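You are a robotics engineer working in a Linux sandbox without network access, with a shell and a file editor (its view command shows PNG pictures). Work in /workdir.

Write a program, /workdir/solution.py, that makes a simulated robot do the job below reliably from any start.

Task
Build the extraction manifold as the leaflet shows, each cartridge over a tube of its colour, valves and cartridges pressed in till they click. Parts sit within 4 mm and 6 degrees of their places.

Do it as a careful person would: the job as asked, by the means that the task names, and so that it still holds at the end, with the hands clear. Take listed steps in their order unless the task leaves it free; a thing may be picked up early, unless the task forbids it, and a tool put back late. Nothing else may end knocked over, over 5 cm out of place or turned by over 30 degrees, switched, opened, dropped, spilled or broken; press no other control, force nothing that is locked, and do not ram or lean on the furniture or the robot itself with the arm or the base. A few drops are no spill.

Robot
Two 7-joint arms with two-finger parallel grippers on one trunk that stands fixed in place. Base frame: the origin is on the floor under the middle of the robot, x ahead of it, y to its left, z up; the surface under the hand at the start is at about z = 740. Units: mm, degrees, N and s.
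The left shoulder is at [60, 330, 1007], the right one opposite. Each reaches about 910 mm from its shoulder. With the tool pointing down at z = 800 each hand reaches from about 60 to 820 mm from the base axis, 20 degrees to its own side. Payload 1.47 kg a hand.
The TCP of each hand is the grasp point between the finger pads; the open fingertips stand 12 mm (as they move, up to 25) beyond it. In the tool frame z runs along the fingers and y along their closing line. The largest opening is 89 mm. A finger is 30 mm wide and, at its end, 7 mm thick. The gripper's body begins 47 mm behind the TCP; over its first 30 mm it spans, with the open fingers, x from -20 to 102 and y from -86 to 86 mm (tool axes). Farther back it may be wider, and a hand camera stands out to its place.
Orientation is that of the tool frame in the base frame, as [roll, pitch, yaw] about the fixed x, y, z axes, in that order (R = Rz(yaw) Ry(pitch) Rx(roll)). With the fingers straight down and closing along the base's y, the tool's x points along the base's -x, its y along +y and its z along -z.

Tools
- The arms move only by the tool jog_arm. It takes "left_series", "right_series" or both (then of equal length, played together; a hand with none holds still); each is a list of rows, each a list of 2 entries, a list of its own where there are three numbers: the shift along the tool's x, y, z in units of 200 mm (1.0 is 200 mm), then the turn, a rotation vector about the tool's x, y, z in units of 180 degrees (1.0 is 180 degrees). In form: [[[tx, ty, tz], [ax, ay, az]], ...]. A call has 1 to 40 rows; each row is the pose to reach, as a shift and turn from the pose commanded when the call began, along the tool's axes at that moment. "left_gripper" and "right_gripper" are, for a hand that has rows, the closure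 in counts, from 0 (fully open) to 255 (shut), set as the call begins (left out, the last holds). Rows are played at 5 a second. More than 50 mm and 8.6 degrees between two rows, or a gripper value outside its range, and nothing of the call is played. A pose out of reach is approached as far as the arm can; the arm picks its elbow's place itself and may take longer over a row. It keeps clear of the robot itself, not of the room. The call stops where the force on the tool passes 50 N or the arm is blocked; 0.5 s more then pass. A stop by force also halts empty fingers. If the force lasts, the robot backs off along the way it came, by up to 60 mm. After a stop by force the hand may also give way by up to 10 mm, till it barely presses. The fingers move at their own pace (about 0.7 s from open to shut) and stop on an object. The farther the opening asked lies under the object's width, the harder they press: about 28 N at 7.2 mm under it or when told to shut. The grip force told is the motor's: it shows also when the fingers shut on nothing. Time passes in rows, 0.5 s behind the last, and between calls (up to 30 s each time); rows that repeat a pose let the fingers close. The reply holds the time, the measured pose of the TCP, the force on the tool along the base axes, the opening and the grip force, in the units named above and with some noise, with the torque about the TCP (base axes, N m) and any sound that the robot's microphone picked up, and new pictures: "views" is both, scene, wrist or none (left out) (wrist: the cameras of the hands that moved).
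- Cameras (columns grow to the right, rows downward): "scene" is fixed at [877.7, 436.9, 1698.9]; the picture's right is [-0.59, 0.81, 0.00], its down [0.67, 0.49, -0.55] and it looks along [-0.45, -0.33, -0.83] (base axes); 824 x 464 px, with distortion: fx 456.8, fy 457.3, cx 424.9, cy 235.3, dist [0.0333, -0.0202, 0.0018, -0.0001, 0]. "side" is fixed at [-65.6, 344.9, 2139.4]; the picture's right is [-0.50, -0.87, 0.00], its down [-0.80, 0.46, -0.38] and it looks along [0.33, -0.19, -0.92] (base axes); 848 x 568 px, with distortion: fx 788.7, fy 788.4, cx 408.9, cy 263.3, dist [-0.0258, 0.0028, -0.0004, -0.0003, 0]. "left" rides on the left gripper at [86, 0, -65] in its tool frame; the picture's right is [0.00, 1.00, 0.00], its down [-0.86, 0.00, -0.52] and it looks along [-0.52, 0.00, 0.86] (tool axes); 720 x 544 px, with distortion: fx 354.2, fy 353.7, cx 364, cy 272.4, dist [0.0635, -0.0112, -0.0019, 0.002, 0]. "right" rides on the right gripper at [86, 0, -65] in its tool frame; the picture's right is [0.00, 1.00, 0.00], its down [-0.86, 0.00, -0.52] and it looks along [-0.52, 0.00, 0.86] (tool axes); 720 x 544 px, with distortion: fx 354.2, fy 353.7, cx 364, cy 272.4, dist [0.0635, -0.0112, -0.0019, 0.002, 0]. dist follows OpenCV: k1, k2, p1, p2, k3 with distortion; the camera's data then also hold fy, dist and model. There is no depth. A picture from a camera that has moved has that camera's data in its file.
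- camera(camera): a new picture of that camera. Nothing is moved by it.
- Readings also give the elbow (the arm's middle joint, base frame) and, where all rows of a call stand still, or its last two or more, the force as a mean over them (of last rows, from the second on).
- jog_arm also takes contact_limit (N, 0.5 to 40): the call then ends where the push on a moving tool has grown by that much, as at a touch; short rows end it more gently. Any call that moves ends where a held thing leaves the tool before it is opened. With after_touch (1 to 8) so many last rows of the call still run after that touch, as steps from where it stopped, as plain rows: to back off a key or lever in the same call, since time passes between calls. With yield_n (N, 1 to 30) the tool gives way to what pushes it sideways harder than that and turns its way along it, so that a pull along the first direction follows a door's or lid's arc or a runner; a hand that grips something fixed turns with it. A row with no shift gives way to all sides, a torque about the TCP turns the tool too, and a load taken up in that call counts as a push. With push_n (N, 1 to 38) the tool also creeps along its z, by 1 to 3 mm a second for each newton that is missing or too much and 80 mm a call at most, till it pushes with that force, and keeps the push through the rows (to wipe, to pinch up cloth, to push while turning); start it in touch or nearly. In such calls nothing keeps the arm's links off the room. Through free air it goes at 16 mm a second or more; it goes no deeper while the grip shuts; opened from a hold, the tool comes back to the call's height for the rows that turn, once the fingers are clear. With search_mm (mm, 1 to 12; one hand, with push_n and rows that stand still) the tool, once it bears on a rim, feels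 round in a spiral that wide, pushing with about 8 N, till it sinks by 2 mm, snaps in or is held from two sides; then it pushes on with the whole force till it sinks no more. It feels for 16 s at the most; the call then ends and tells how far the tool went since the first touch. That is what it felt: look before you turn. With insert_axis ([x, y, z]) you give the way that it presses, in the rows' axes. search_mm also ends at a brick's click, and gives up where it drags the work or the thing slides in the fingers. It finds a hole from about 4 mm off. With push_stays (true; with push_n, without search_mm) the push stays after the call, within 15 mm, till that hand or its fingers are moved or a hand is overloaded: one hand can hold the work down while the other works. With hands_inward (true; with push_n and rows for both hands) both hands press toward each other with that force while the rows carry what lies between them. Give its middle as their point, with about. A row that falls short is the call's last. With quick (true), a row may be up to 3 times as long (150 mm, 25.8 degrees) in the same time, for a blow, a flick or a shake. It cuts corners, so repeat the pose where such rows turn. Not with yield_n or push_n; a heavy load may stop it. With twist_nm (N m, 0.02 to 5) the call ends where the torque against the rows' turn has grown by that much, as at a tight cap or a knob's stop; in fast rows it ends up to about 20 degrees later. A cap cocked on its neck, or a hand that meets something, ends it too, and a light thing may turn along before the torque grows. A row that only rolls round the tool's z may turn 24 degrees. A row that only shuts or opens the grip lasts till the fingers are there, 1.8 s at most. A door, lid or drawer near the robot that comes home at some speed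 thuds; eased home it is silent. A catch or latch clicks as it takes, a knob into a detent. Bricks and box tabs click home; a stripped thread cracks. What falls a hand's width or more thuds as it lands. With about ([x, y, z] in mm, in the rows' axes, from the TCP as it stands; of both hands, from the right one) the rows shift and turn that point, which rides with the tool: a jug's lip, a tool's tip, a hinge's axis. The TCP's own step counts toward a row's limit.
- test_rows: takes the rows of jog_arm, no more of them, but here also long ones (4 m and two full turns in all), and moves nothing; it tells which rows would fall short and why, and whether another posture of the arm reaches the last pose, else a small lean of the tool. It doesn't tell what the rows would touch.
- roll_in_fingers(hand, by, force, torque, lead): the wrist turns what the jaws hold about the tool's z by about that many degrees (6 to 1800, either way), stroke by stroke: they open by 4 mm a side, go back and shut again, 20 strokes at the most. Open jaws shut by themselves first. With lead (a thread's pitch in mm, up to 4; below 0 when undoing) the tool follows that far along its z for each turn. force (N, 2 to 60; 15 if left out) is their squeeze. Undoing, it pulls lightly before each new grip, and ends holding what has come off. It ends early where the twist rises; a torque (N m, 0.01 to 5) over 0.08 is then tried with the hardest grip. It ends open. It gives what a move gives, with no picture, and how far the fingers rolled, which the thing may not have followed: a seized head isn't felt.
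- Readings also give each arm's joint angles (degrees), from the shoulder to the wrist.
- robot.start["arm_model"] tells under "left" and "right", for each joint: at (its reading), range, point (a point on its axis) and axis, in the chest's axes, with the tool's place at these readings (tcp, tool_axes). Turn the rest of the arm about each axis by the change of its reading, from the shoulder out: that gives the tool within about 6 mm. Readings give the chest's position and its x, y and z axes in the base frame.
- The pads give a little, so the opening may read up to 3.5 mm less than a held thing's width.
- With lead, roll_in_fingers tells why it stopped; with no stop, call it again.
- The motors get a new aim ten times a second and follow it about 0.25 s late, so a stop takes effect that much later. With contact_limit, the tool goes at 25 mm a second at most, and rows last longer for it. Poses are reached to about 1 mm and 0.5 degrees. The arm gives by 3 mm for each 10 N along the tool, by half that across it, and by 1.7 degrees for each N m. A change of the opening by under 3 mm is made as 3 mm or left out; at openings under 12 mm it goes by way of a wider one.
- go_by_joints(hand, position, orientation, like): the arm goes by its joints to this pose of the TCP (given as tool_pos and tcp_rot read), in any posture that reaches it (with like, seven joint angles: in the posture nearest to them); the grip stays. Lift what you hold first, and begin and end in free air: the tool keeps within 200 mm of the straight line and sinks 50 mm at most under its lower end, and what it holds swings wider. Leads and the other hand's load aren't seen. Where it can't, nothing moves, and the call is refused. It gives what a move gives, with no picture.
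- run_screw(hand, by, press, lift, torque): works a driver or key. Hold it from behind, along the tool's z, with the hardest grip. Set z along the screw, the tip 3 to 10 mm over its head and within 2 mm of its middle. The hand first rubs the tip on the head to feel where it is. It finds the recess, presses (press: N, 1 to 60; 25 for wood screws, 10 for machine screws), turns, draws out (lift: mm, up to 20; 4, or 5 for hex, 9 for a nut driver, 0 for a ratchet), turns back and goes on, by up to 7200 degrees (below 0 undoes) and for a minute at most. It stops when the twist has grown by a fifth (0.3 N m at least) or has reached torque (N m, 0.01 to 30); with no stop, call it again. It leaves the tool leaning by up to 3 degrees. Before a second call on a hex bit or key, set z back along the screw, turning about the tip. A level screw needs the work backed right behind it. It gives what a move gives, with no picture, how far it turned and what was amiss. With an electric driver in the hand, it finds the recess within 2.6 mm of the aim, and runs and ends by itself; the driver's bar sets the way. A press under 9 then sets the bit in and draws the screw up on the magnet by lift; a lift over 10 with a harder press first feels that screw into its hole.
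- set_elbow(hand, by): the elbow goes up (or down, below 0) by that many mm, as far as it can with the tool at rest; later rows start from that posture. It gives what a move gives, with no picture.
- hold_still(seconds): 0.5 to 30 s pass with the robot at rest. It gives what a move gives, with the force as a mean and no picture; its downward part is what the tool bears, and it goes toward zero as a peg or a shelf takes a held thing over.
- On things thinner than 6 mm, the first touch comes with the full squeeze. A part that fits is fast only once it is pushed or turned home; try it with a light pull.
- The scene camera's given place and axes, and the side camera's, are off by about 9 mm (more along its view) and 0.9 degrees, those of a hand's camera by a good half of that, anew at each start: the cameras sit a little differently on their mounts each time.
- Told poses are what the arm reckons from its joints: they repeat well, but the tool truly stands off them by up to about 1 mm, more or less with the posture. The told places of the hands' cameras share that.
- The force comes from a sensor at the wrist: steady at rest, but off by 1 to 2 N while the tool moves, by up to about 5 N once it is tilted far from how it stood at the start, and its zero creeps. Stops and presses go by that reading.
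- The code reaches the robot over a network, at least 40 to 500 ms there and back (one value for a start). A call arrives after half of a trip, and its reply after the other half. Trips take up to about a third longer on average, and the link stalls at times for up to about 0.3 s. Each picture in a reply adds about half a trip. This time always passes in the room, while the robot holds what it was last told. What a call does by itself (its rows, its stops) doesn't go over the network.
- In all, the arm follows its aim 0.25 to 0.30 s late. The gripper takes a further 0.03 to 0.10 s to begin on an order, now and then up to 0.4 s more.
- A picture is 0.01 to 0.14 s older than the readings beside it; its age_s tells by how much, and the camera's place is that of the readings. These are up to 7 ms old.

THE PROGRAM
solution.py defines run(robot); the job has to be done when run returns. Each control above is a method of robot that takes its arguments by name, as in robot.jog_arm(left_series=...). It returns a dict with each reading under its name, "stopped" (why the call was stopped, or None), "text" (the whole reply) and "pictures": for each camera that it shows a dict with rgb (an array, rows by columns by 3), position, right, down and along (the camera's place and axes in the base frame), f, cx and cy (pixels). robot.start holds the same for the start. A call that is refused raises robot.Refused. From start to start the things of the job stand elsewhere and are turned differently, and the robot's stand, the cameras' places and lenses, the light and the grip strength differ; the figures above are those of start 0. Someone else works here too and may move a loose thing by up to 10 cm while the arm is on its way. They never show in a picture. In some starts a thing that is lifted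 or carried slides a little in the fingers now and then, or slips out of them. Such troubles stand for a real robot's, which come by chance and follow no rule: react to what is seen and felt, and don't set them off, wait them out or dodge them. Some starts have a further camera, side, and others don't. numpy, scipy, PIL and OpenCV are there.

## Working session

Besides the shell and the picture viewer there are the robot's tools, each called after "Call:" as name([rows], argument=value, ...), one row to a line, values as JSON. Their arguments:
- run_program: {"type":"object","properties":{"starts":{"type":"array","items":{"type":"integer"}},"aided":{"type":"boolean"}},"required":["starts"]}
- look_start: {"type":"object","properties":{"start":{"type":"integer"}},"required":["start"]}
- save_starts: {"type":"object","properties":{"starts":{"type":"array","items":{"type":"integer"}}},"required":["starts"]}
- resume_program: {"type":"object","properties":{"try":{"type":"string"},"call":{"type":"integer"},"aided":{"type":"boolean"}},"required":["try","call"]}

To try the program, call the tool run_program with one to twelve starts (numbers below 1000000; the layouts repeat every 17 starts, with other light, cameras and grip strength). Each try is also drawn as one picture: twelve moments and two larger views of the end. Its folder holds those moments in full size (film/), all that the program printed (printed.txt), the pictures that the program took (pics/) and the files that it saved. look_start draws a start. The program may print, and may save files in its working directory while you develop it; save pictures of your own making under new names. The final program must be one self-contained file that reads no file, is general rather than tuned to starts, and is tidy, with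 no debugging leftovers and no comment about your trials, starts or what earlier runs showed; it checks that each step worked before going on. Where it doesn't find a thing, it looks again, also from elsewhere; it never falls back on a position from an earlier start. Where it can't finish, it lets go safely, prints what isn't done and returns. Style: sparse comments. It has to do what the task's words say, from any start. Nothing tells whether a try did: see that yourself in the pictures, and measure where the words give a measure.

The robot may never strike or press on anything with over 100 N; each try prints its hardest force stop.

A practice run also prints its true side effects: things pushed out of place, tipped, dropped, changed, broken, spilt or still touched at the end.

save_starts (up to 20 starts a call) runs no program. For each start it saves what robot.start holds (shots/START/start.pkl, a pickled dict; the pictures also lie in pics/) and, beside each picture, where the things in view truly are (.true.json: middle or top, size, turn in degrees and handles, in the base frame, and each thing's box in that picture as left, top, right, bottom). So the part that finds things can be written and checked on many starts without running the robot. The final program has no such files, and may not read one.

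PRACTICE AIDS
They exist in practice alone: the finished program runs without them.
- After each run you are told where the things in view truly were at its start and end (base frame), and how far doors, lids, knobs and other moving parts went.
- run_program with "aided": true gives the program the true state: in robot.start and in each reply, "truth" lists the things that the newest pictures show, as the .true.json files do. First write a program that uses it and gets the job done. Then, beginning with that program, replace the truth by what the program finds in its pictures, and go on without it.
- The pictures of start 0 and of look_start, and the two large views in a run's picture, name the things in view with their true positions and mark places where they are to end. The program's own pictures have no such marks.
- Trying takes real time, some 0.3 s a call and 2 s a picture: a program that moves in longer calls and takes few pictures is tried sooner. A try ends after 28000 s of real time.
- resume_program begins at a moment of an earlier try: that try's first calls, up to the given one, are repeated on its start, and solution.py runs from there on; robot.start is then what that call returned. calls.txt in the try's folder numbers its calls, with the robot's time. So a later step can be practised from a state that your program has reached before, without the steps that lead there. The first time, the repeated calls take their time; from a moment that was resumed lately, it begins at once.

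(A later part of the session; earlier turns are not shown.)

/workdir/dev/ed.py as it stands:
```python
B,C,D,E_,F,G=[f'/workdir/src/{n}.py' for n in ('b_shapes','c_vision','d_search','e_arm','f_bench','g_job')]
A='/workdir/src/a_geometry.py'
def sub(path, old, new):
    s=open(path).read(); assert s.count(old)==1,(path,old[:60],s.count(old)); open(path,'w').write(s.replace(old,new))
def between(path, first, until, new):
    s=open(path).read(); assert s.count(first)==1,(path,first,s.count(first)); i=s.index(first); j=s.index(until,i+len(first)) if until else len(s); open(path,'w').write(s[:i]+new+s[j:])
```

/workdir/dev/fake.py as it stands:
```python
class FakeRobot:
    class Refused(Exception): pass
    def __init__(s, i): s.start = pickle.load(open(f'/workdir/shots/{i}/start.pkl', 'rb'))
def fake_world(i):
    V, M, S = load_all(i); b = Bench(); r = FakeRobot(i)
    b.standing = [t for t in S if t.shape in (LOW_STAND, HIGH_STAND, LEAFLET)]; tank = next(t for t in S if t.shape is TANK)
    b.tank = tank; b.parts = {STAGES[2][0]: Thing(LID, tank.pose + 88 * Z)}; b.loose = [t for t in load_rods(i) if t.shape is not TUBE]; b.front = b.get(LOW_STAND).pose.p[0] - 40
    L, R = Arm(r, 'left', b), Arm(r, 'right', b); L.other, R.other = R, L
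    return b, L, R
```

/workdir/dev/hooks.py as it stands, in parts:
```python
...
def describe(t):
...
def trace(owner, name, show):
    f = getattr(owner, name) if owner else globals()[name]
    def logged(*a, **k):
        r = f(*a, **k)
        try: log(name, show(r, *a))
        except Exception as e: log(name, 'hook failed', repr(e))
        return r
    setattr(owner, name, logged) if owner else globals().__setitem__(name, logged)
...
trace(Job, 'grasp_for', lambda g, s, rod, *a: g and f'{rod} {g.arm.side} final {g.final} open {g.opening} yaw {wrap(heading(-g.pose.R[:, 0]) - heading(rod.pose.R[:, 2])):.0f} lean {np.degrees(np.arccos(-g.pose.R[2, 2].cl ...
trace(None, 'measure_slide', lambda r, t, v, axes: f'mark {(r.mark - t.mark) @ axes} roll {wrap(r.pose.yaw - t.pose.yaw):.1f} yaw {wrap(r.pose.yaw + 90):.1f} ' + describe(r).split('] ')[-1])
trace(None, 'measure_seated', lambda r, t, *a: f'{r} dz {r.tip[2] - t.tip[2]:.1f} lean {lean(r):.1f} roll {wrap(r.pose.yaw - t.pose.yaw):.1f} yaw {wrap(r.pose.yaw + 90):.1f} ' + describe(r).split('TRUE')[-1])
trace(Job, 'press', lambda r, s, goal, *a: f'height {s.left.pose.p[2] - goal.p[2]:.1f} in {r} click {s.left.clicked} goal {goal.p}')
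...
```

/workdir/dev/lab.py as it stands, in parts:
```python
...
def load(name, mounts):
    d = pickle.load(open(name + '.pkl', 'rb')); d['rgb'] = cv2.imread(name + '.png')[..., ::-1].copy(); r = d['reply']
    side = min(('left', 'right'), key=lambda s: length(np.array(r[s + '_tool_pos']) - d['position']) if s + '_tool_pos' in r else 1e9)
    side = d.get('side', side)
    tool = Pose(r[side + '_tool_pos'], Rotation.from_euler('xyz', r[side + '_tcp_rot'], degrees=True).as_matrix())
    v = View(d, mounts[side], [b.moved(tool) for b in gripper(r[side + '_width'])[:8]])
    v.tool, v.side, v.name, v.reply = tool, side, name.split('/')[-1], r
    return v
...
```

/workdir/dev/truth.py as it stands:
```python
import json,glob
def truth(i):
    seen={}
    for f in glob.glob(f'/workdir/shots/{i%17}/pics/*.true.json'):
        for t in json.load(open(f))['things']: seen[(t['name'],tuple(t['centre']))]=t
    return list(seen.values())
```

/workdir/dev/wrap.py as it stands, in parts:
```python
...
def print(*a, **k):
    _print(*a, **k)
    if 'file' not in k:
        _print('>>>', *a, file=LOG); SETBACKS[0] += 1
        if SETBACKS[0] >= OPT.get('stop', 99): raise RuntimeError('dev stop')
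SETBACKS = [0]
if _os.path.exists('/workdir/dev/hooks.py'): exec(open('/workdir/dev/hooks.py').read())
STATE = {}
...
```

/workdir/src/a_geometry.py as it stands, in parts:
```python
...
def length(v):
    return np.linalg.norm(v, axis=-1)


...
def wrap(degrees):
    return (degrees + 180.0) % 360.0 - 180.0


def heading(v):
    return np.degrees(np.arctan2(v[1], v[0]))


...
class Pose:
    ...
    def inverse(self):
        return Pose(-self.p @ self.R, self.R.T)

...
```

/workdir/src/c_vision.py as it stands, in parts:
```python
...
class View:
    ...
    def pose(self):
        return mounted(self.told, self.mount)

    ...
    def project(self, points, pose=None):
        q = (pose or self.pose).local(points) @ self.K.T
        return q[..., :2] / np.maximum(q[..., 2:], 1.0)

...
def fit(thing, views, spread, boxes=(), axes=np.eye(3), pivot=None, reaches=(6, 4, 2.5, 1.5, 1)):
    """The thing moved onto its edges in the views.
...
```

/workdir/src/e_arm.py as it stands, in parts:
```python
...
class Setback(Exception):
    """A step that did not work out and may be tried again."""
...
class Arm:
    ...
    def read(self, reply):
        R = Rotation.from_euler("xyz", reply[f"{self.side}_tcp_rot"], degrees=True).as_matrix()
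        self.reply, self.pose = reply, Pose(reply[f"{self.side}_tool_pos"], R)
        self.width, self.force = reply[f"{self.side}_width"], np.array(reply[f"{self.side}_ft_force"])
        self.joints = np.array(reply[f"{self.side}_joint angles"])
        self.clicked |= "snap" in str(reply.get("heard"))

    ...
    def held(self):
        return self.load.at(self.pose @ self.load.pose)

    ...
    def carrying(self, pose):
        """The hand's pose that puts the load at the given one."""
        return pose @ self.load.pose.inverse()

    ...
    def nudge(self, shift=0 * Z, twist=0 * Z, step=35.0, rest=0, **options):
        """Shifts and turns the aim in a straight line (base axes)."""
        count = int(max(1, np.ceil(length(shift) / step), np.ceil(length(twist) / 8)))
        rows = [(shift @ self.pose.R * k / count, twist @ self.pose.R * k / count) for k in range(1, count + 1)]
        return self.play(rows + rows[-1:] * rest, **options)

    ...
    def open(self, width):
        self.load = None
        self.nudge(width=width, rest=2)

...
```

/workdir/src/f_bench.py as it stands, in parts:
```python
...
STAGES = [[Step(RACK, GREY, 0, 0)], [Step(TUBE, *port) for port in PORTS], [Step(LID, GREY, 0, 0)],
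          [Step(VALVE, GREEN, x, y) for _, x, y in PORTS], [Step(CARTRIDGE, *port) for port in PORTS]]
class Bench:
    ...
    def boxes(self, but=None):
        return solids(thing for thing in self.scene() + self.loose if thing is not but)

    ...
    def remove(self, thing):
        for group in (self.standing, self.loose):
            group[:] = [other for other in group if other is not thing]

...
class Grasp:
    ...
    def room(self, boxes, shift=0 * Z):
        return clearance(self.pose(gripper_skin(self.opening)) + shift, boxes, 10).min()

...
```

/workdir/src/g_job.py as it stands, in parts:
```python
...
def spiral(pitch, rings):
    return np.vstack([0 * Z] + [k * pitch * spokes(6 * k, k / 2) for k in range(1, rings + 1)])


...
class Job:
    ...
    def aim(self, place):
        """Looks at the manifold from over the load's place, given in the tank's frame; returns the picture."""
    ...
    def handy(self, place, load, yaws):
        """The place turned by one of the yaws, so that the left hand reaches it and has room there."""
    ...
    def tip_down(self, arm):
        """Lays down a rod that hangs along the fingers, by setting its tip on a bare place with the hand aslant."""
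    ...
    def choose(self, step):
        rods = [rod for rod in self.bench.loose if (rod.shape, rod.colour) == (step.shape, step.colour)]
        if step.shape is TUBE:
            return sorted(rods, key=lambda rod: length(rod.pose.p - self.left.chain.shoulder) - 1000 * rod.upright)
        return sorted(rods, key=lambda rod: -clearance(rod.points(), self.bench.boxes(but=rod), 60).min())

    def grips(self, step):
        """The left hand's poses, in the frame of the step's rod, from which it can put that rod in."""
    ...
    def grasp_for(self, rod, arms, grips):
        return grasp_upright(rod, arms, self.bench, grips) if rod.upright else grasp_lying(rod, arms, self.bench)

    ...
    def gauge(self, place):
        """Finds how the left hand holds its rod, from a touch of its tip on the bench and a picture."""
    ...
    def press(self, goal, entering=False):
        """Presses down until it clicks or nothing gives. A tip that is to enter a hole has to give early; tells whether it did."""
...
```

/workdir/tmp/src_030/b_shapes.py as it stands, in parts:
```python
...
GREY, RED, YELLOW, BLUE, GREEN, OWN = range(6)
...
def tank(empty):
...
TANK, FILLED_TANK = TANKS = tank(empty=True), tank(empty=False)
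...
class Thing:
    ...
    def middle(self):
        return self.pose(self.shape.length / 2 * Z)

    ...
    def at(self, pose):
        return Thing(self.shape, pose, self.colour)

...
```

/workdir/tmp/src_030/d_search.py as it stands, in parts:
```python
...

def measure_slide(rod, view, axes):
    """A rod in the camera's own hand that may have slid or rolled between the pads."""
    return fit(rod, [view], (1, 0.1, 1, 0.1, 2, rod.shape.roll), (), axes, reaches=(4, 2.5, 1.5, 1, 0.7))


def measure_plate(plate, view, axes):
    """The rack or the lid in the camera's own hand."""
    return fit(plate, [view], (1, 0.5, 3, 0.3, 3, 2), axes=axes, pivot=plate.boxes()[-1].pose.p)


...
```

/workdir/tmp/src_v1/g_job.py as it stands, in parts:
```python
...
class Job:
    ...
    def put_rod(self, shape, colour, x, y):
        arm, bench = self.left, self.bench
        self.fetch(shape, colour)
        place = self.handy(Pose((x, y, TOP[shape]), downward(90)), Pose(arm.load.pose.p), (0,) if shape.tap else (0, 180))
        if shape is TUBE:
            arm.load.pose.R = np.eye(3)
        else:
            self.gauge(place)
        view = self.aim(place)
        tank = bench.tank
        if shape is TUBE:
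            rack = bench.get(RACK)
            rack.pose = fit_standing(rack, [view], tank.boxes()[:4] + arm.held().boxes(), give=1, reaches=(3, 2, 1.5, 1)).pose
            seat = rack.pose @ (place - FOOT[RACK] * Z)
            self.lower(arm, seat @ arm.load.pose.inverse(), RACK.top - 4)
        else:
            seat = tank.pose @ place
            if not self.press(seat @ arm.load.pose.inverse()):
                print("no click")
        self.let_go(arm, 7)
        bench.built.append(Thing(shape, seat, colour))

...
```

```bash
cd /workdir; python3 - <<'E'
exec(open('/workdir/dev/ed.py').read())
between(G,"    def plug_in(self, step):","        bench.parts[step] = Thing(step.shape, seat, step.colour)",'''    def port(self, step):
        return self.handy(step.place(), self.left.load.pose, (0,) if step.shape.tap else (0, 180))

    def line_up(self, step):
        """Brings the gauged rod over its seat, and gauges it again if it has slid on the way."""
        arm = self.left
        for _ in range(6):
            place = self.port(step)
            view, rod = self.aim(place), arm.held()
            if length(measure_slide(rod, view, arm.pose.R).mark - rod.mark) < 1.2:
                return self.bench.tank.pose @ place
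            self.gauge(place)
        raise Setback(f"the {step} keeps sliding in the fingers")

    def plug_in(self, step):
        arm, bench = self.left, self.bench
        self.gauge(self.port(step))
        for offset in spiral(2.2, 2):
            seat = self.line_up(step)
            if self.press(arm.carrying(seat) + offset, entering=True):
                break
            arm.nudge(10 * Z)
        else:
            raise Setback(f"the {step} does not go in")
''')
E
grep -E "measure_held|measure_slide|gauge>feel|press height|>>>" runs/030_start2/log.txt | sed -E 's/ ax \[[^]]*\] x \[[^]]*\]//; s/stops so far.*//' | cut -c1-200 | head -70
```

```text
247 plug_in>gauge>feel>jog l [515.5 430.7 788.5] F [0.  0.2 0.7] w 11.2  touch
  # measure_held valve [516.8 431.6 782.2] TRUE err [-2.2  0.6  0.2] yaw 93.0 tilt 2 sup 0.75/78 tipshift [-1.5 -0.6 -0. ] roll -0.2 tilt [-0.5  0.5]
  # measure_slide mark [-0.2  0.4  0.3] roll -2.0 yaw 91.2 yaw 93.0 tilt 1 sup 0.35/79
  # press height -1.0 click True goal [505.4 200.3 906.6]
  # measure_slide mark [-0.   0.1  0.5] roll -0.8 yaw 92.7 yaw 93.0 tilt 4 sup 0.41/78
296 plug_in>gauge>feel>jog l [514.3 430.1 790.8] F [0.5 0.2 0.4] w 11.2  touch 
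  # measure_held valve [517.  430.7 782.5] TRUE err [-2.   0.7  0.5] yaw 91.0 tilt 1 sup 0.77/80 tipshift [ 0.1 -0.6  0. ] roll 2.1 tilt [0.3 1.1]
  # measure_slide mark [ 0.1 -0.1  0.1] roll 0.6 yaw 93.8 yaw 93.0 tilt 1 sup 0.49/82
  # press height -1.6 click True goal [501.9 246.2 909.1]
  # measure_slide mark [0.4 1.2 0.6] roll -5.9 yaw 87.4 yaw 94.0 tilt 1 sup 0.22/80
345 plug_in>gauge>feel>jog l [535.  430.1 790.5] F [0.2 0.3 0.5] w 11.2  touch 
  # measure_held valve [538.3 430.8 782.4] TRUE err [-1.7  0.8  0.4] yaw 93.0 tilt 0 sup 0.74/81 tipshift [ 0.4 -0.2 -0. ] roll 0.2 tilt [0.4 1.1]
  # measure_slide mark [-0.3 -0.2  0.2] roll 1.2 yaw 94.6 yaw 93.0 tilt 1 sup 0.30/81
  # press height -1.8 click True goal [498.7 292.6 909.1]
  # measure_slide mark [0.1 0.1 1. ] roll -0.7 yaw 92.7 yaw 93.0 tilt 2 sup 0.42/80
397 plug_in>gauge>feel>jog l [535.  429.  791.6] F [0.1 0.4 0.7] w 11.2  touch 
  # measure_held valve [535.9 429.3 782.5] TRUE err [-2.1  0.3  0.5] yaw 94.0 tilt 1 sup 0.73/85 tipshift [-1.8 -0.1 -0. ] roll -0.9 tilt [0.6 1.2]
  # measure_slide mark [-1.3 -0.3 -1.1] roll 1.6 yaw 95.0 yaw 93.0 tilt 1 sup 0.21/83
405 plug_in>gauge>feel>jog l [537.2 430.2 791.5] F [0.1 0.2 0.7] w 11.2  touch 
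  # measure_held valve [538.4 431.6 782.2] TRUE err [-1.6  0.6  0.2] yaw 93.0 tilt 1 sup 0.73/85 tipshift [ 0.1  0.1 -0. ] roll -0.9 tilt [0.7 1.1]
  # measure_slide mark [-1.4 -0.4 -1.1] roll 1.9 yaw 95.3 yaw 93.0 tilt 1 sup 0.18/83
413 plug_in>gauge>feel>jog l [537.  429.3 791.5] F [0.1 0.4 0.8] w 11.2  touch 
  # measure_held valve [537.7 430.6 782.6] TRUE err [-2.3  0.6 -0.4] yaw 93.0 tilt 1 sup 0.72/83 tipshift [-0.1 -0.4 -0.1] roll -0.7 tilt [1.1 1.2]
  # measure_slide mark [-2.   0.1 -0.6] roll -0.8 yaw 92.4 yaw 93.0 tilt 1 sup 0.36/81
421 plug_in>gauge>feel>jog l [538.  429.6 791.5] F [-0.1  0.2  0.7] w 11.2  touch 
  # measure_held valve [538.4 430.8 782.7] TRUE err [-1.6  0.8 -0.3] yaw 93.0 tilt 1 sup 0.78/82 tipshift [ 0.   0.  -0.1] roll -0.6 tilt [0.9 1.1]
>>> Setback: the valve slipped out of the left hand
486 plug_in>gauge>feel>jog l [534.2 429.4 790.1] F [0.2 0.  0.8] w 11.2  touch 
  # measure_held valve [537.1 429.9 782.5] TRUE err [-1.9  0.9 -0.5] yaw 93.0 tilt 1 sup 0.77/82 tipshift [-0.5 -0.1 -0. ] roll 0.6 tilt [-0.1  1. ]
  # measure_slide mark [-0.  -0.1  0.3] roll 0.6 yaw 93.9 yaw 93.0 tilt 1 sup 0.44/82
  # press height -1.2 click True goal [552.3 203.5 908. ]
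  # measure_slide mark [ 0.1 -0.   0.8] roll 0.1 yaw 93.5 yaw 93.0 tilt 2 sup 0.46/81
>>> Setback: the right hand does not hold the valve as it should
576 plug_in>gauge>feel>jog l [535.1 429.4 790.9] F [0.4 0.  0.3] w 11.2  touch 
  # measure_held valve [535.2 430.2 782.5] TRUE err [-1.8  0.2  0.5] yaw 94.0 tilt 0 sup 0.78/82 tipshift [-1.6 -0.2 -0. ] roll -0.9 tilt [0.4 0.7]
  # measure_slide mark [ 0.2 -0.3  0. ] roll 1.3 yaw 94.5 yaw 93.0 tilt 1 sup 0.64/83
  # press height -1.7 click True goal [552.4 249.7 909.3]
  # measure_slide mark [0.2 0.  0.8] roll -0.3 yaw 93.0 yaw 93.0 tilt 2 sup 0.48/81
626 plug_in>gauge>feel>jog l [534.1 430.3 789.4] F [ 0.4 -0.2  0.3] w 11.2  touch 
  # measure_held valve [537.6 431.  782.6] TRUE err [-2.4  1.  -0.4] yaw 92.0 tilt 1 sup 0.76/80 tipshift [ 0.2 -0.6 -0. ] roll 0.4 tilt [0.7 1.1]
  # measure_slide mark [-1.5  0.1 -0.6] roll -0.7 yaw 92.6 yaw 93.0 tilt 1 sup 0.37/80
634 plug_in>gauge>feel>jog l [535.1 428.4 789.3] F [0.3 0.  0.5] w 11.2  touch 
  # measure_held valve [538.  431.2 782.4] TRUE err [-2.   1.2  0.4] yaw 93.0 tilt 1 sup 0.78/79 tipshift [ 0.  -0.2 -0. ] roll 0.3 tilt [0.6 0.9]
  # measure_slide mark [-0.1  0.2  0.2] roll -1.0 yaw 92.2 yaw 93.0 tilt 1 sup 0.43/79
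  # press height -0.9 click True goal [548.3 296.  907.7]
  # measure_slide mark [-0.8  0.3 -0.5] roll -1.5 yaw 91.8 yaw 93.0 tilt 5 sup 0.38/80
711 plug_in>gauge>feel>jog l [535.1 429.  826.9] F [ 0.6 -0.4  0.9] w 19.6  touch 
  # measure_held red cartridge [533.2 429.6 802.3] TRUE err [-1.8  0.6  0.3] yaw 3.0 tilt 0 sup 0.83/118 tipshift [-1.8 -0.2  0.1] roll -0.0 tilt [-0. -0.]
  # measure_slide mark [-0.8  0.   0.2] roll -0.0 yaw 93.4 yaw 3.0 tilt 0 sup 0.73/118
  # press height -1.7 click True goal [506.1 201.7 971.7]
760 plug_in>gauge>feel>jog l [535.7 429.2 824.6] F [ 0.4 -0.1  0.9] w 19.6  touch 
  # measure_held yellow cartridge [532.9 429.5 801.9] sup 0.83/118 tipshift [-2.6 -0.2  0. ] roll 0.2 tilt [-0.6  0.2]
  # measure_slide mark [-0.7  0.   0.7] roll 0.0 yaw 93.4 sup 0.75/118
  # press height -0.7 click True goal [503.6 247.6 969.1]
807 plug_in>gauge>feel>jog l [375.2 349.1 826.3] F [ 0.7 -0.1  0.6] w 19.1  touch 
  # measure_held blue cartridge [373.5 349.6 801.9] sup 0.80/119 tipshift [-1.  -0.4  0.1] roll 0.3 tilt [0.5 0.3]
  # measure_slide mark [-0.8 -0.   0.3] roll -0.0 yaw 93.3 sup 0.72/119
  # press height -1.4 click True goal [500.3 293.7 971.1]
856 plug_in>gauge>feel>jog l [534.7 430.  825.1] F [ 0.8 -0.3  0.8] w 19.1  touch 
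  # measure_held red cartridge [533.2 430.7 802. ] sup 0.83/117 tipshift [-1.9 -0.7  0. ] roll -0.3 tilt [-0.4  0.1]
  # measure_slide mark [-0.5  0.   0.3] roll -0.0 yaw 93.3 sup 0.42/117
  # press height -1.9 click True goal [553.  204.2 970. ]
926 plug_in>gauge>feel>jog l [514.7 430.  826.3] F [0.7 0.  0.7] w 19.6  touch 
  # measure_held yellow cartridge [512.5 430.3 801.9] sup 0.83/119 tipshift [-1.1 -0.7  0. ] roll -0.0 tilt [0.4 0.4]
  # measure_slide mark [-0.3  0.   0.1] roll -0.0 yaw 93.3 sup 0.58/119
  # press height -4.2 click False goal [551.  250.1 971.2]
980 plug_in>gauge>feel>jog l [376.3 349.  826.8] F [ 0.8 -0.2  0.8] w 19.6  touch 
  # measure_held blue cartridge [373.1 350.1 801.7] sup 0.81/120 tipshift [-1.6  0.   0. ] roll -0.1 tilt [0.2 0. ]
  # measure_slide mark [-0.3 -0.   0.1] roll -0.0 yaw 93.3 sup 0.43/119
  # press height -1.1 click True goal [549.2 296.5 971.7]
```

```bash
cd /workdir; python3 - <<'E'
exec(open('/workdir/dev/ed.py').read())
between(D,"def measure_slide(","def measure_plate(",'''def measure_slide(rod, view, axes):
    """How far the coloured mark of a rod in the camera's own hand has slid between the pads."""
    mark = copy.copy(rod.shape)
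    mark.edges = mark.edges[mark.edges[:, 15] != GREY]
    found = fit(Thing(mark, rod.pose, rod.colour), [view], (2, 0.1, 2, 0.1, 1, mark.roll), (), axes, reaches=(5, 3, 2, 1))
    return length(view.project(found.mark) - view.project(rod.mark)) * length(rod.mark - view.pose.p) / view.K[0, 0]


''')
sub(G,'''            view, rod = self.aim(place), arm.held()
            if length(measure_slide(rod, view, arm.pose.R).mark - rod.mark) < 1.2:
''','''            view = self.aim(place)
            if measure_slide(arm.held(), view, arm.pose.R) < 1.2:
''')
H='/workdir/dev/hooks.py'
between(H,"trace(None, 'measure_slide'","trace(None, 'measure_seated'","trace(None, 'measure_slide', lambda r, t, v, axes: f'{r:.2f} ' + describe(t).split('] ')[-1])\n")
E
cat > tmp/t8.py <<'E'
exec(open('/workdir/dev/lab.py').read()); exec(open('/workdir/dev/fake.py').read())
for i in map(int,sys.argv[1:]):
    b,L,R=fake_world(i); out=[]; nf=0
    job=Job.__new__(Job); job.bench=b; job.left,job.right=job.arms=[L,R]
    downs=[]; job.set_down=lambda g: downs.append(g)
    b.tank.shape=FILLED_TANK
    print(i,'grips',[[round(heading(g.R[:,0])) for g in job.grips(s)][:2] for s in STAGES[3]])
    for step in STAGES[3]+STAGES[4]:
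        t0=time.time(); grips=job.grips(step)
        rod,g=next(((r,g) for r in job.choose(step) for g in [job.grasp_for(r,job.arms,grips)] if g),(None,None))
        if g is None: out.append(f'NONE {step}'); continue
        c=rod.middle[:2].round().astype(int); room=g.room(b.boxes(but=rod)); b.remove(rod)
        if not g.final:
            yaw=wrap(heading(-g.pose.R[:,0])-heading(rod.pose.R[:,2])); lean=np.degrees(np.arccos(-g.pose.R[2,2].clip(-1,1)))
            g.arm.grasp=g; g.arm.load=rod.at(g.pose.inverse()@rod.pose); t1=time.time()
            new=(job.tip_down if rod.upright else job.lay_down)(g.arm); g.arm.load=None
            out.append(f'{rod.shape.name[0]}{c} {g.arm.side[0]} y{yaw:.0f} l{lean:.0f} o{g.opening} r{room:.1f} {t1-t0:.0f}s -> {"NOROOM" if downs[-1] is g else new.middle[:2].round().astype(int)} {time.time()-t1:.0f}s')
        else: nf+=1
        if step in (STAGES[3][0],STAGES[4][0]):
            L.load=Thing(step.shape,grips[0].inverse(),step.colour); t1=time.time()
            out.append(f'tip {job.tip_down(L).middle[:2].round()} {time.time()-t1:.0f}s'); L.load=None
    print(i,nf,' | '.join(out),flush=True)
E
(timeout 560 python3 tmp/t8.py 0 1 2 3 4 5 6 7 8 > tmp/o1.txt 2>&1 &  timeout 560 python3 tmp/t8.py 9 10 11 12 13 14 15 16 > tmp/o2.txt 2>&1; wait); cat tmp/o1.txt tmp/o2.txt
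```

```text
0 grips [[0, 10], [0, 10], [0, 10], [0, 10], [0, 10], [0, 10]]
0 7 tip [ 395. -310.] 0s | v[391 -88] r y90 l0 o45 r6.4 0s -> [ 394 -288] 0s | v[ 502 -170] r y0 l0 o26 r4.5 0s -> [ 497 -291] 0s | c[ 760 -123] r y90 l15 o84 r10.0 2s -> [ 674 -124] 0s | tip [ 395. -310.] 0s | c[409 146] r y0 l0 o26 r10.0 0s -> [396 156] 0s | c[477  63] r y0 l0 o26 r3.0 0s -> [490 106] 0s
1 grips [[0, 10], [0, 10], [0, 10], [0, 10], [0, 10], [0, 10]]
1 5 v[658 235] l y0 l0 o26 r3.0 1s -> [605  88] 12s | tip [ 466. -270.] 0s | v[435   8] r y90 l0 o45 r6.8 0s -> [ 687 -188] 0s | tip [ 366. -310.] 0s | c[ 495 -340] r y0 l0 o26 r10.0 0s -> [ 502 -335] 0s | c[ 779 -138] r y0 l15 o26 r10.0 1s -> [ 712 -210] 0s | c[657  54] r y0 l15 o26 r10.0 1s -> [ 687 -124] 0s | c[322 139] r y90 l15 o85 r8.2 0s -> [ 364 -296] 0s | c[498  65] r y90 l15 o84 r4.4 2s -> [ 712 -210] 0s
2 grips [[0, 10], [0, 10], [0, 10], [0, 10], [0, 10], [0, 10]]
2 11 tip [ 454. -250.] 0s | tip [ 394. -250.] 0s | c[386 -26] r y106 l0 o85 r3.8 0s -> [ 376 -244] 0s
3 grips [[0, 10], [0, 10], [0, 10], [0, 10], [0, 10], [0, 10]]
3 7 tip [445. 110.] 0s | v[624 147] r y0 l15 o26 r10.0 2s -> [487 131] 0s | v[536 242] l y0 l0 o26 r6.7 4s -> [487 130] 0s | v[ 415 -271] r y0 l0 o28 r10.0 0s -> [ 387 -290] 0s | v[ 320 -188] r y0 l0 o26 r10.0 0s -> [ 364 -288] 0s | c[640 236] l y0 l0 o26 r10.0 1s -> [479 129] 0s | tip [ 365. -310.] 0s
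4 grips [[0, 10], [0, 10], [0, 10], [0, 10], [0, 10], [0, 10]]
4 6 v[527 269] r y0 l15 o26 r3.0 1s -> [ 686 -130] 0s | tip [ 444. -310.] 0s | v[ 431 -208] r y0 l0 o26 r10.0 0s -> [ 426 -309] 0s | v[427 -40] r y98 l0 o46 r5.3 1s -> [ 603 -232] 0s | tip [ 384. -250.] 0s | c[634 293] l y0 l0 o26 r10.0 1s -> [ 466 -244] 16s | c[504 346] l y0 l0 o26 r10.0 1s -> [ 459 -247] 10s | c[671 138] r y0 l30 o26 r8.3 2s -> [ 683 -136] 0s
5 grips [[10, 20], [20, 30], [20, 30], [0, 10], [10, 20], [10, 20]]
5 4 v[717 353] l y0 l0 o26 r10.0 1s -> [ 537 -192] 10s | tip [ 495. -210.] 0s | v[437 171] r y0 l0 o28 r4.7 0s -> [ 513 -191] 0s | v[686 201] r y0 l30 o28 r3.1 1s -> [ 638 -190] 0s | v[ 481 -101] r y82 l0 o46 r4.0 1s -> [ 497 -188] 0s | v[477  41] r y106 l15 o46 r3.7 5s -> [ 494 -191] 0s | c[606 109] r y90 l0 o84 r10.0 0s -> [ 616 -184] 0s | tip [ 495. -210.] 0s | c[650 244] l y0 l0 o26 r10.0 2s -> [ 535 -184] 7s | c[645 322] l y0 l0 o26 r10.0 1s -> [ 539 -185] 4s
6 grips [[0, 10], [0, 10], [0, 10], [0, 10], [0, 10], [0, 10]]
6 5 tip [ 493. -310.] 0s | v[350 211] r y0 l15 o26 r4.0 1s -> [ 393 -288] 0s | v[ 356 -140] r y0 l0 o28 r10.0 0s -> [ 396 -291] 0s | c[708 262] l y0 l0 o26 r10.0 2s -> [ 395 -284] 15s | tip [ 493. -310.] 0s | c[614 186] r y0 l15 o26 r9.1 1s -> [553  84] 0s | c[706 160] l y0 l0 o26 r10.0 2s -> [ 399 -287] 18s | c[463  79] r y0 l0 o26 r4.8 0s -> [ 474 -284] 0s | c[350 142] r y0 l15 o26 r9.4 0s -> [ 399 -293] 0s
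7 grips [[0, 10], [0, 10], [0, 10], [0, 10], [0, 10], [0, 10]]
7 5 v[465 310] r y0 l15 o26 r7.9 1s -> [ 636 -289] 0s | tip [ 494. -370.] 1s | v[414 232] r y0 l0 o26 r7.6 0s -> [392 230] 0s | v[754  73] r y-180 l30 o26 r10.0 3s -> [ 713 -269] 0s | v[ 482 -152] r y106 l0 o46 r4.3 1s -> [ 636 -289] 0s | v[484  22] r y-32 l0 o35 r3.1 10s -> [392 230] 0s | tip [ 434. -310.] 0s | c[ 780 -156] r y0 l15 o26 r10.0 2s -> [ 720 -268] 0s | c[801 -67] r y0 l30 o26 r10.0 2s -> [ 709 -273] 0s
8 grips [[0, 10], [0, 10], [0, 10], [0, 10], [0, 10], [0, 10]]
8 5 tip [615.  70.] 0s | v[368 106] r y172 l15 o28 r5.1 1s -> [596  52] 0s | v[426  35] r y0 l0 o28 r10.0 0s -> [417  48] 0s | v[477   6] r y0 l0 o26 r3.0 0s -> [414  52] 0s | v[ 394 -159] r y90 l0 o45 r3.3 1s -> [ 515 -328] 0s | tip [615.  70.] 0s | c[732 -67] r y-8 l15 o31 r4.5 3s -> [596  44] 0s | c[668 193] r y-180 l30 o26 r3.0 2s -> [401  49] 1s | c[ 786 -116] r y90 l15 o84 r10.0 4s -> [ 710 -327] 0s
9 grips [[0, 10], [0, 10], [0, 10], [0, 10], [0, 10], [0, 10]]
9 7 v[578 177] r y90 l15 o45 r10.0 2s -> [497 152] 0s | tip [ 395. -330.] 0s | v[678  38] r y0 l15 o26 r3.1 1s -> [ 677 -111] 0s | v[ 392 -110] r y0 l0 o28 r3.8 0s -> [ 435 -312] 0s | tip [ 295. -270.] 0s | c[229   2] r y0 l0 o26 r10.0 0s -> [ 471 -255] 0s | c[393  22] r y106 l0 o84 r5.2 0s -> [501 148] 0s
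10 grips [[0, 10], [0, 10], [0, 10], [0, 10], [0, 10], [0, 10]]
10 7 tip [ 545. -250.] 0s | v[673 -24] r y98 l0 o46 r6.5 0s -> [ 707 -189] 0s | v[550 -51] r y-8 l0 o28 r3.4 0s -> [ 547 -250] 0s | tip [ 485. -250.] 0s | c[539  24] r y90 l0 o84 r3.7 1s -> [404 164] 0s | c[753 -18] r y0 l15 o26 r10.0 1s -> [ 698 -191] 0s | c[449  54] r y82 l0 o85 r4.2 0s -> [385 176] 0s
11 grips [[0, 20], [-10, 20], [10, -10], [20, -20], [-20, 30], [-10, -20]]
11 8 tip [ 475. -210.] 0s | v[380 365] r y0 l30 o26 r10.0 3s -> [317 210] 0s | v[383   5] r y-32 l0 o30 r1.9 8s -> [ 474 -192] 0s | tip [ 475. -210.] 0s | c[507 107] r y98 l0 o85 r5.1 0s -> [393 204] 0s | c[ 360 -176] r y0 l0 o26 r10.0 0s -> [ 373 -196] 0s
12 grips [[0, 10], [0, 10], [0, 10], [0, 10], [0, 10], [0, 10]]
12 6 tip [394. 130.] 0s | v[439  36] r y0 l15 o28 r5.3 1s -> [392  89] 0s | v[ 473 -326] r y0 l0 o28 r3.4 0s -> [ 495 -372] 0s | c[ 796 -325] r y0 l15 o26 r10.0 1s -> [ 711 -365] 0s | tip [394.  90.] 0s | c[ 591 -293] r y82 l0 o85 r6.1 0s -> [ 590 -374] 0s | c[ 833 -137] r y90 l30 o84 r9.0 3s -> [ 719 -373] 0s | c[745 -11] r y-180 l30 o26 r3.8 2s -> [415  24] 0s
13 grips [[0, 10], [0, 10], [0, 10], [0, 10], [0, 10], [0, 10]]
13 6 tip [ 315. -350.] 0s | v[367 196] r y0 l0 o26 r10.0 0s -> [373 190] 0s | v[ 542 -296] r y82 l0 o46 r6.1 0s -> [ 553 -350] 0s | v[297  14] r y0 l0 o26 r3.7 0s -> [294  52] 0s | v[ 269 -251] r y0 l15 o28 r10.0 0s -> [ 377 -371] 0s | c[ 437 -318] r y0 l0 o26 r10.0 0s -> [ 431 -354] 0s | tip [ 395. -350.] 0s | c[ 492 -138] r y98 l0 o85 r2.1 1s -> [ 674 -156] 0s
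14 grips [[0, 10], [0, 10], [0, 10], [0, 10], [0, 10], [0, 10]]
14 6 tip [ 495. -310.] 0s | v[ 485 -158] r y-16 l0 o27 r2.9 1s -> [ 498 -290] 0s | c[491  79] r y90 l0 o84 r10.0 0s -> [402 110] 0s | tip [ 495. -310.] 0s | c[730  69] r y90 l30 o84 r10.0 5s -> [391 115] 0s | c[712 -12] r y0 l15 o26 r3.4 1s -> [ 709 -291] 0s | c[741 -76] r y-8 l15 o31 r4.2 2s -> [ 716 -296] 0s | c[ 792 -103] r y-180 l15 o26 r10.0 2s -> [ 710 -293] 0s
15 grips [[10, 20], [20, -20], [-10, 20], [20, 30], [-20, 30], [-20, 30]]
15 7 v[676 265] l y-180 l0 o28 r6.8 1s -> [ 364 -288] 38s | tip [ 505. -310.] 0s | v[433 -44] r y114 l15 o40 r1.3 13s -> [ 444 -311] 0s | c[683  29] r y0 l15 o26 r4.0 2s -> [ 705 -204] 0s | tip [ 505. -310.] 0s | c[793 -96] r y90 l30 o85 r10.0 3s -> [ 711 -213] 0s | c[ 455 -140] r y98 l0 o85 r4.7 0s -> [ 446 -256] 0s
16 grips [[0, 10], [0, 10], [0, 10], [0, 10], [0, 10], [0, 10]]
16 6 v[657 138] r y0 l15 o26 r10.0 2s -> [567  71] 0s | tip [ 445. -350.] 0s | v[407  16] r y8 l15 o30 r4.7 1s -> [563  49] 0s | v[508  14] r y-8 l0 o28 r4.4 0s -> [543  50] 0s | v[ 432 -174] r y114 l0 o45 r4.4 4s -> [ 427 -349] 0s | tip [ 445. -350.] 0s | c[ 767 -146] r y90 l15 o85 r10.0 3s -> [ 711 -188] 0s | c[ 560 -188] r y98 l0 o85 r1.7 1s -> [ 566 -344] 0s
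```

```bash
cd /workdir && ls && wc -l src/*.py && cat build.py
```

```text
build.py
data
dev
pics
runs
shots
solution.py
src
start0
tmp
  147 src/a_geometry.py
  235 src/b_shapes.py
  214 src/c_vision.py
  253 src/d_search.py
  264 src/e_arm.py
  172 src/f_bench.py
  614 src/g_job.py
 1899 total
import glob, sys
src = '\n\n'.join(open(f).read() for f in sorted(glob.glob('/workdir/src/*.py')))
if len(sys.argv) > 1:
    args = sys.argv[2:]
    replay = [a for a in args if ':' in a]
    for a in args:
        if a.endswith('.py'): src += '\n\n' + open(a).read()
    src += '\n\nOPT = %r\n' % {a.split('=')[0]: int(a.split('=')[1]) for a in args if '=' in a}
    src += '\n\nREPLAY = %r\n' % (replay[0] if replay else None) + open('/workdir/dev/wrap.py').read()
open('/workdir/solution.py', 'w').write(src)
```

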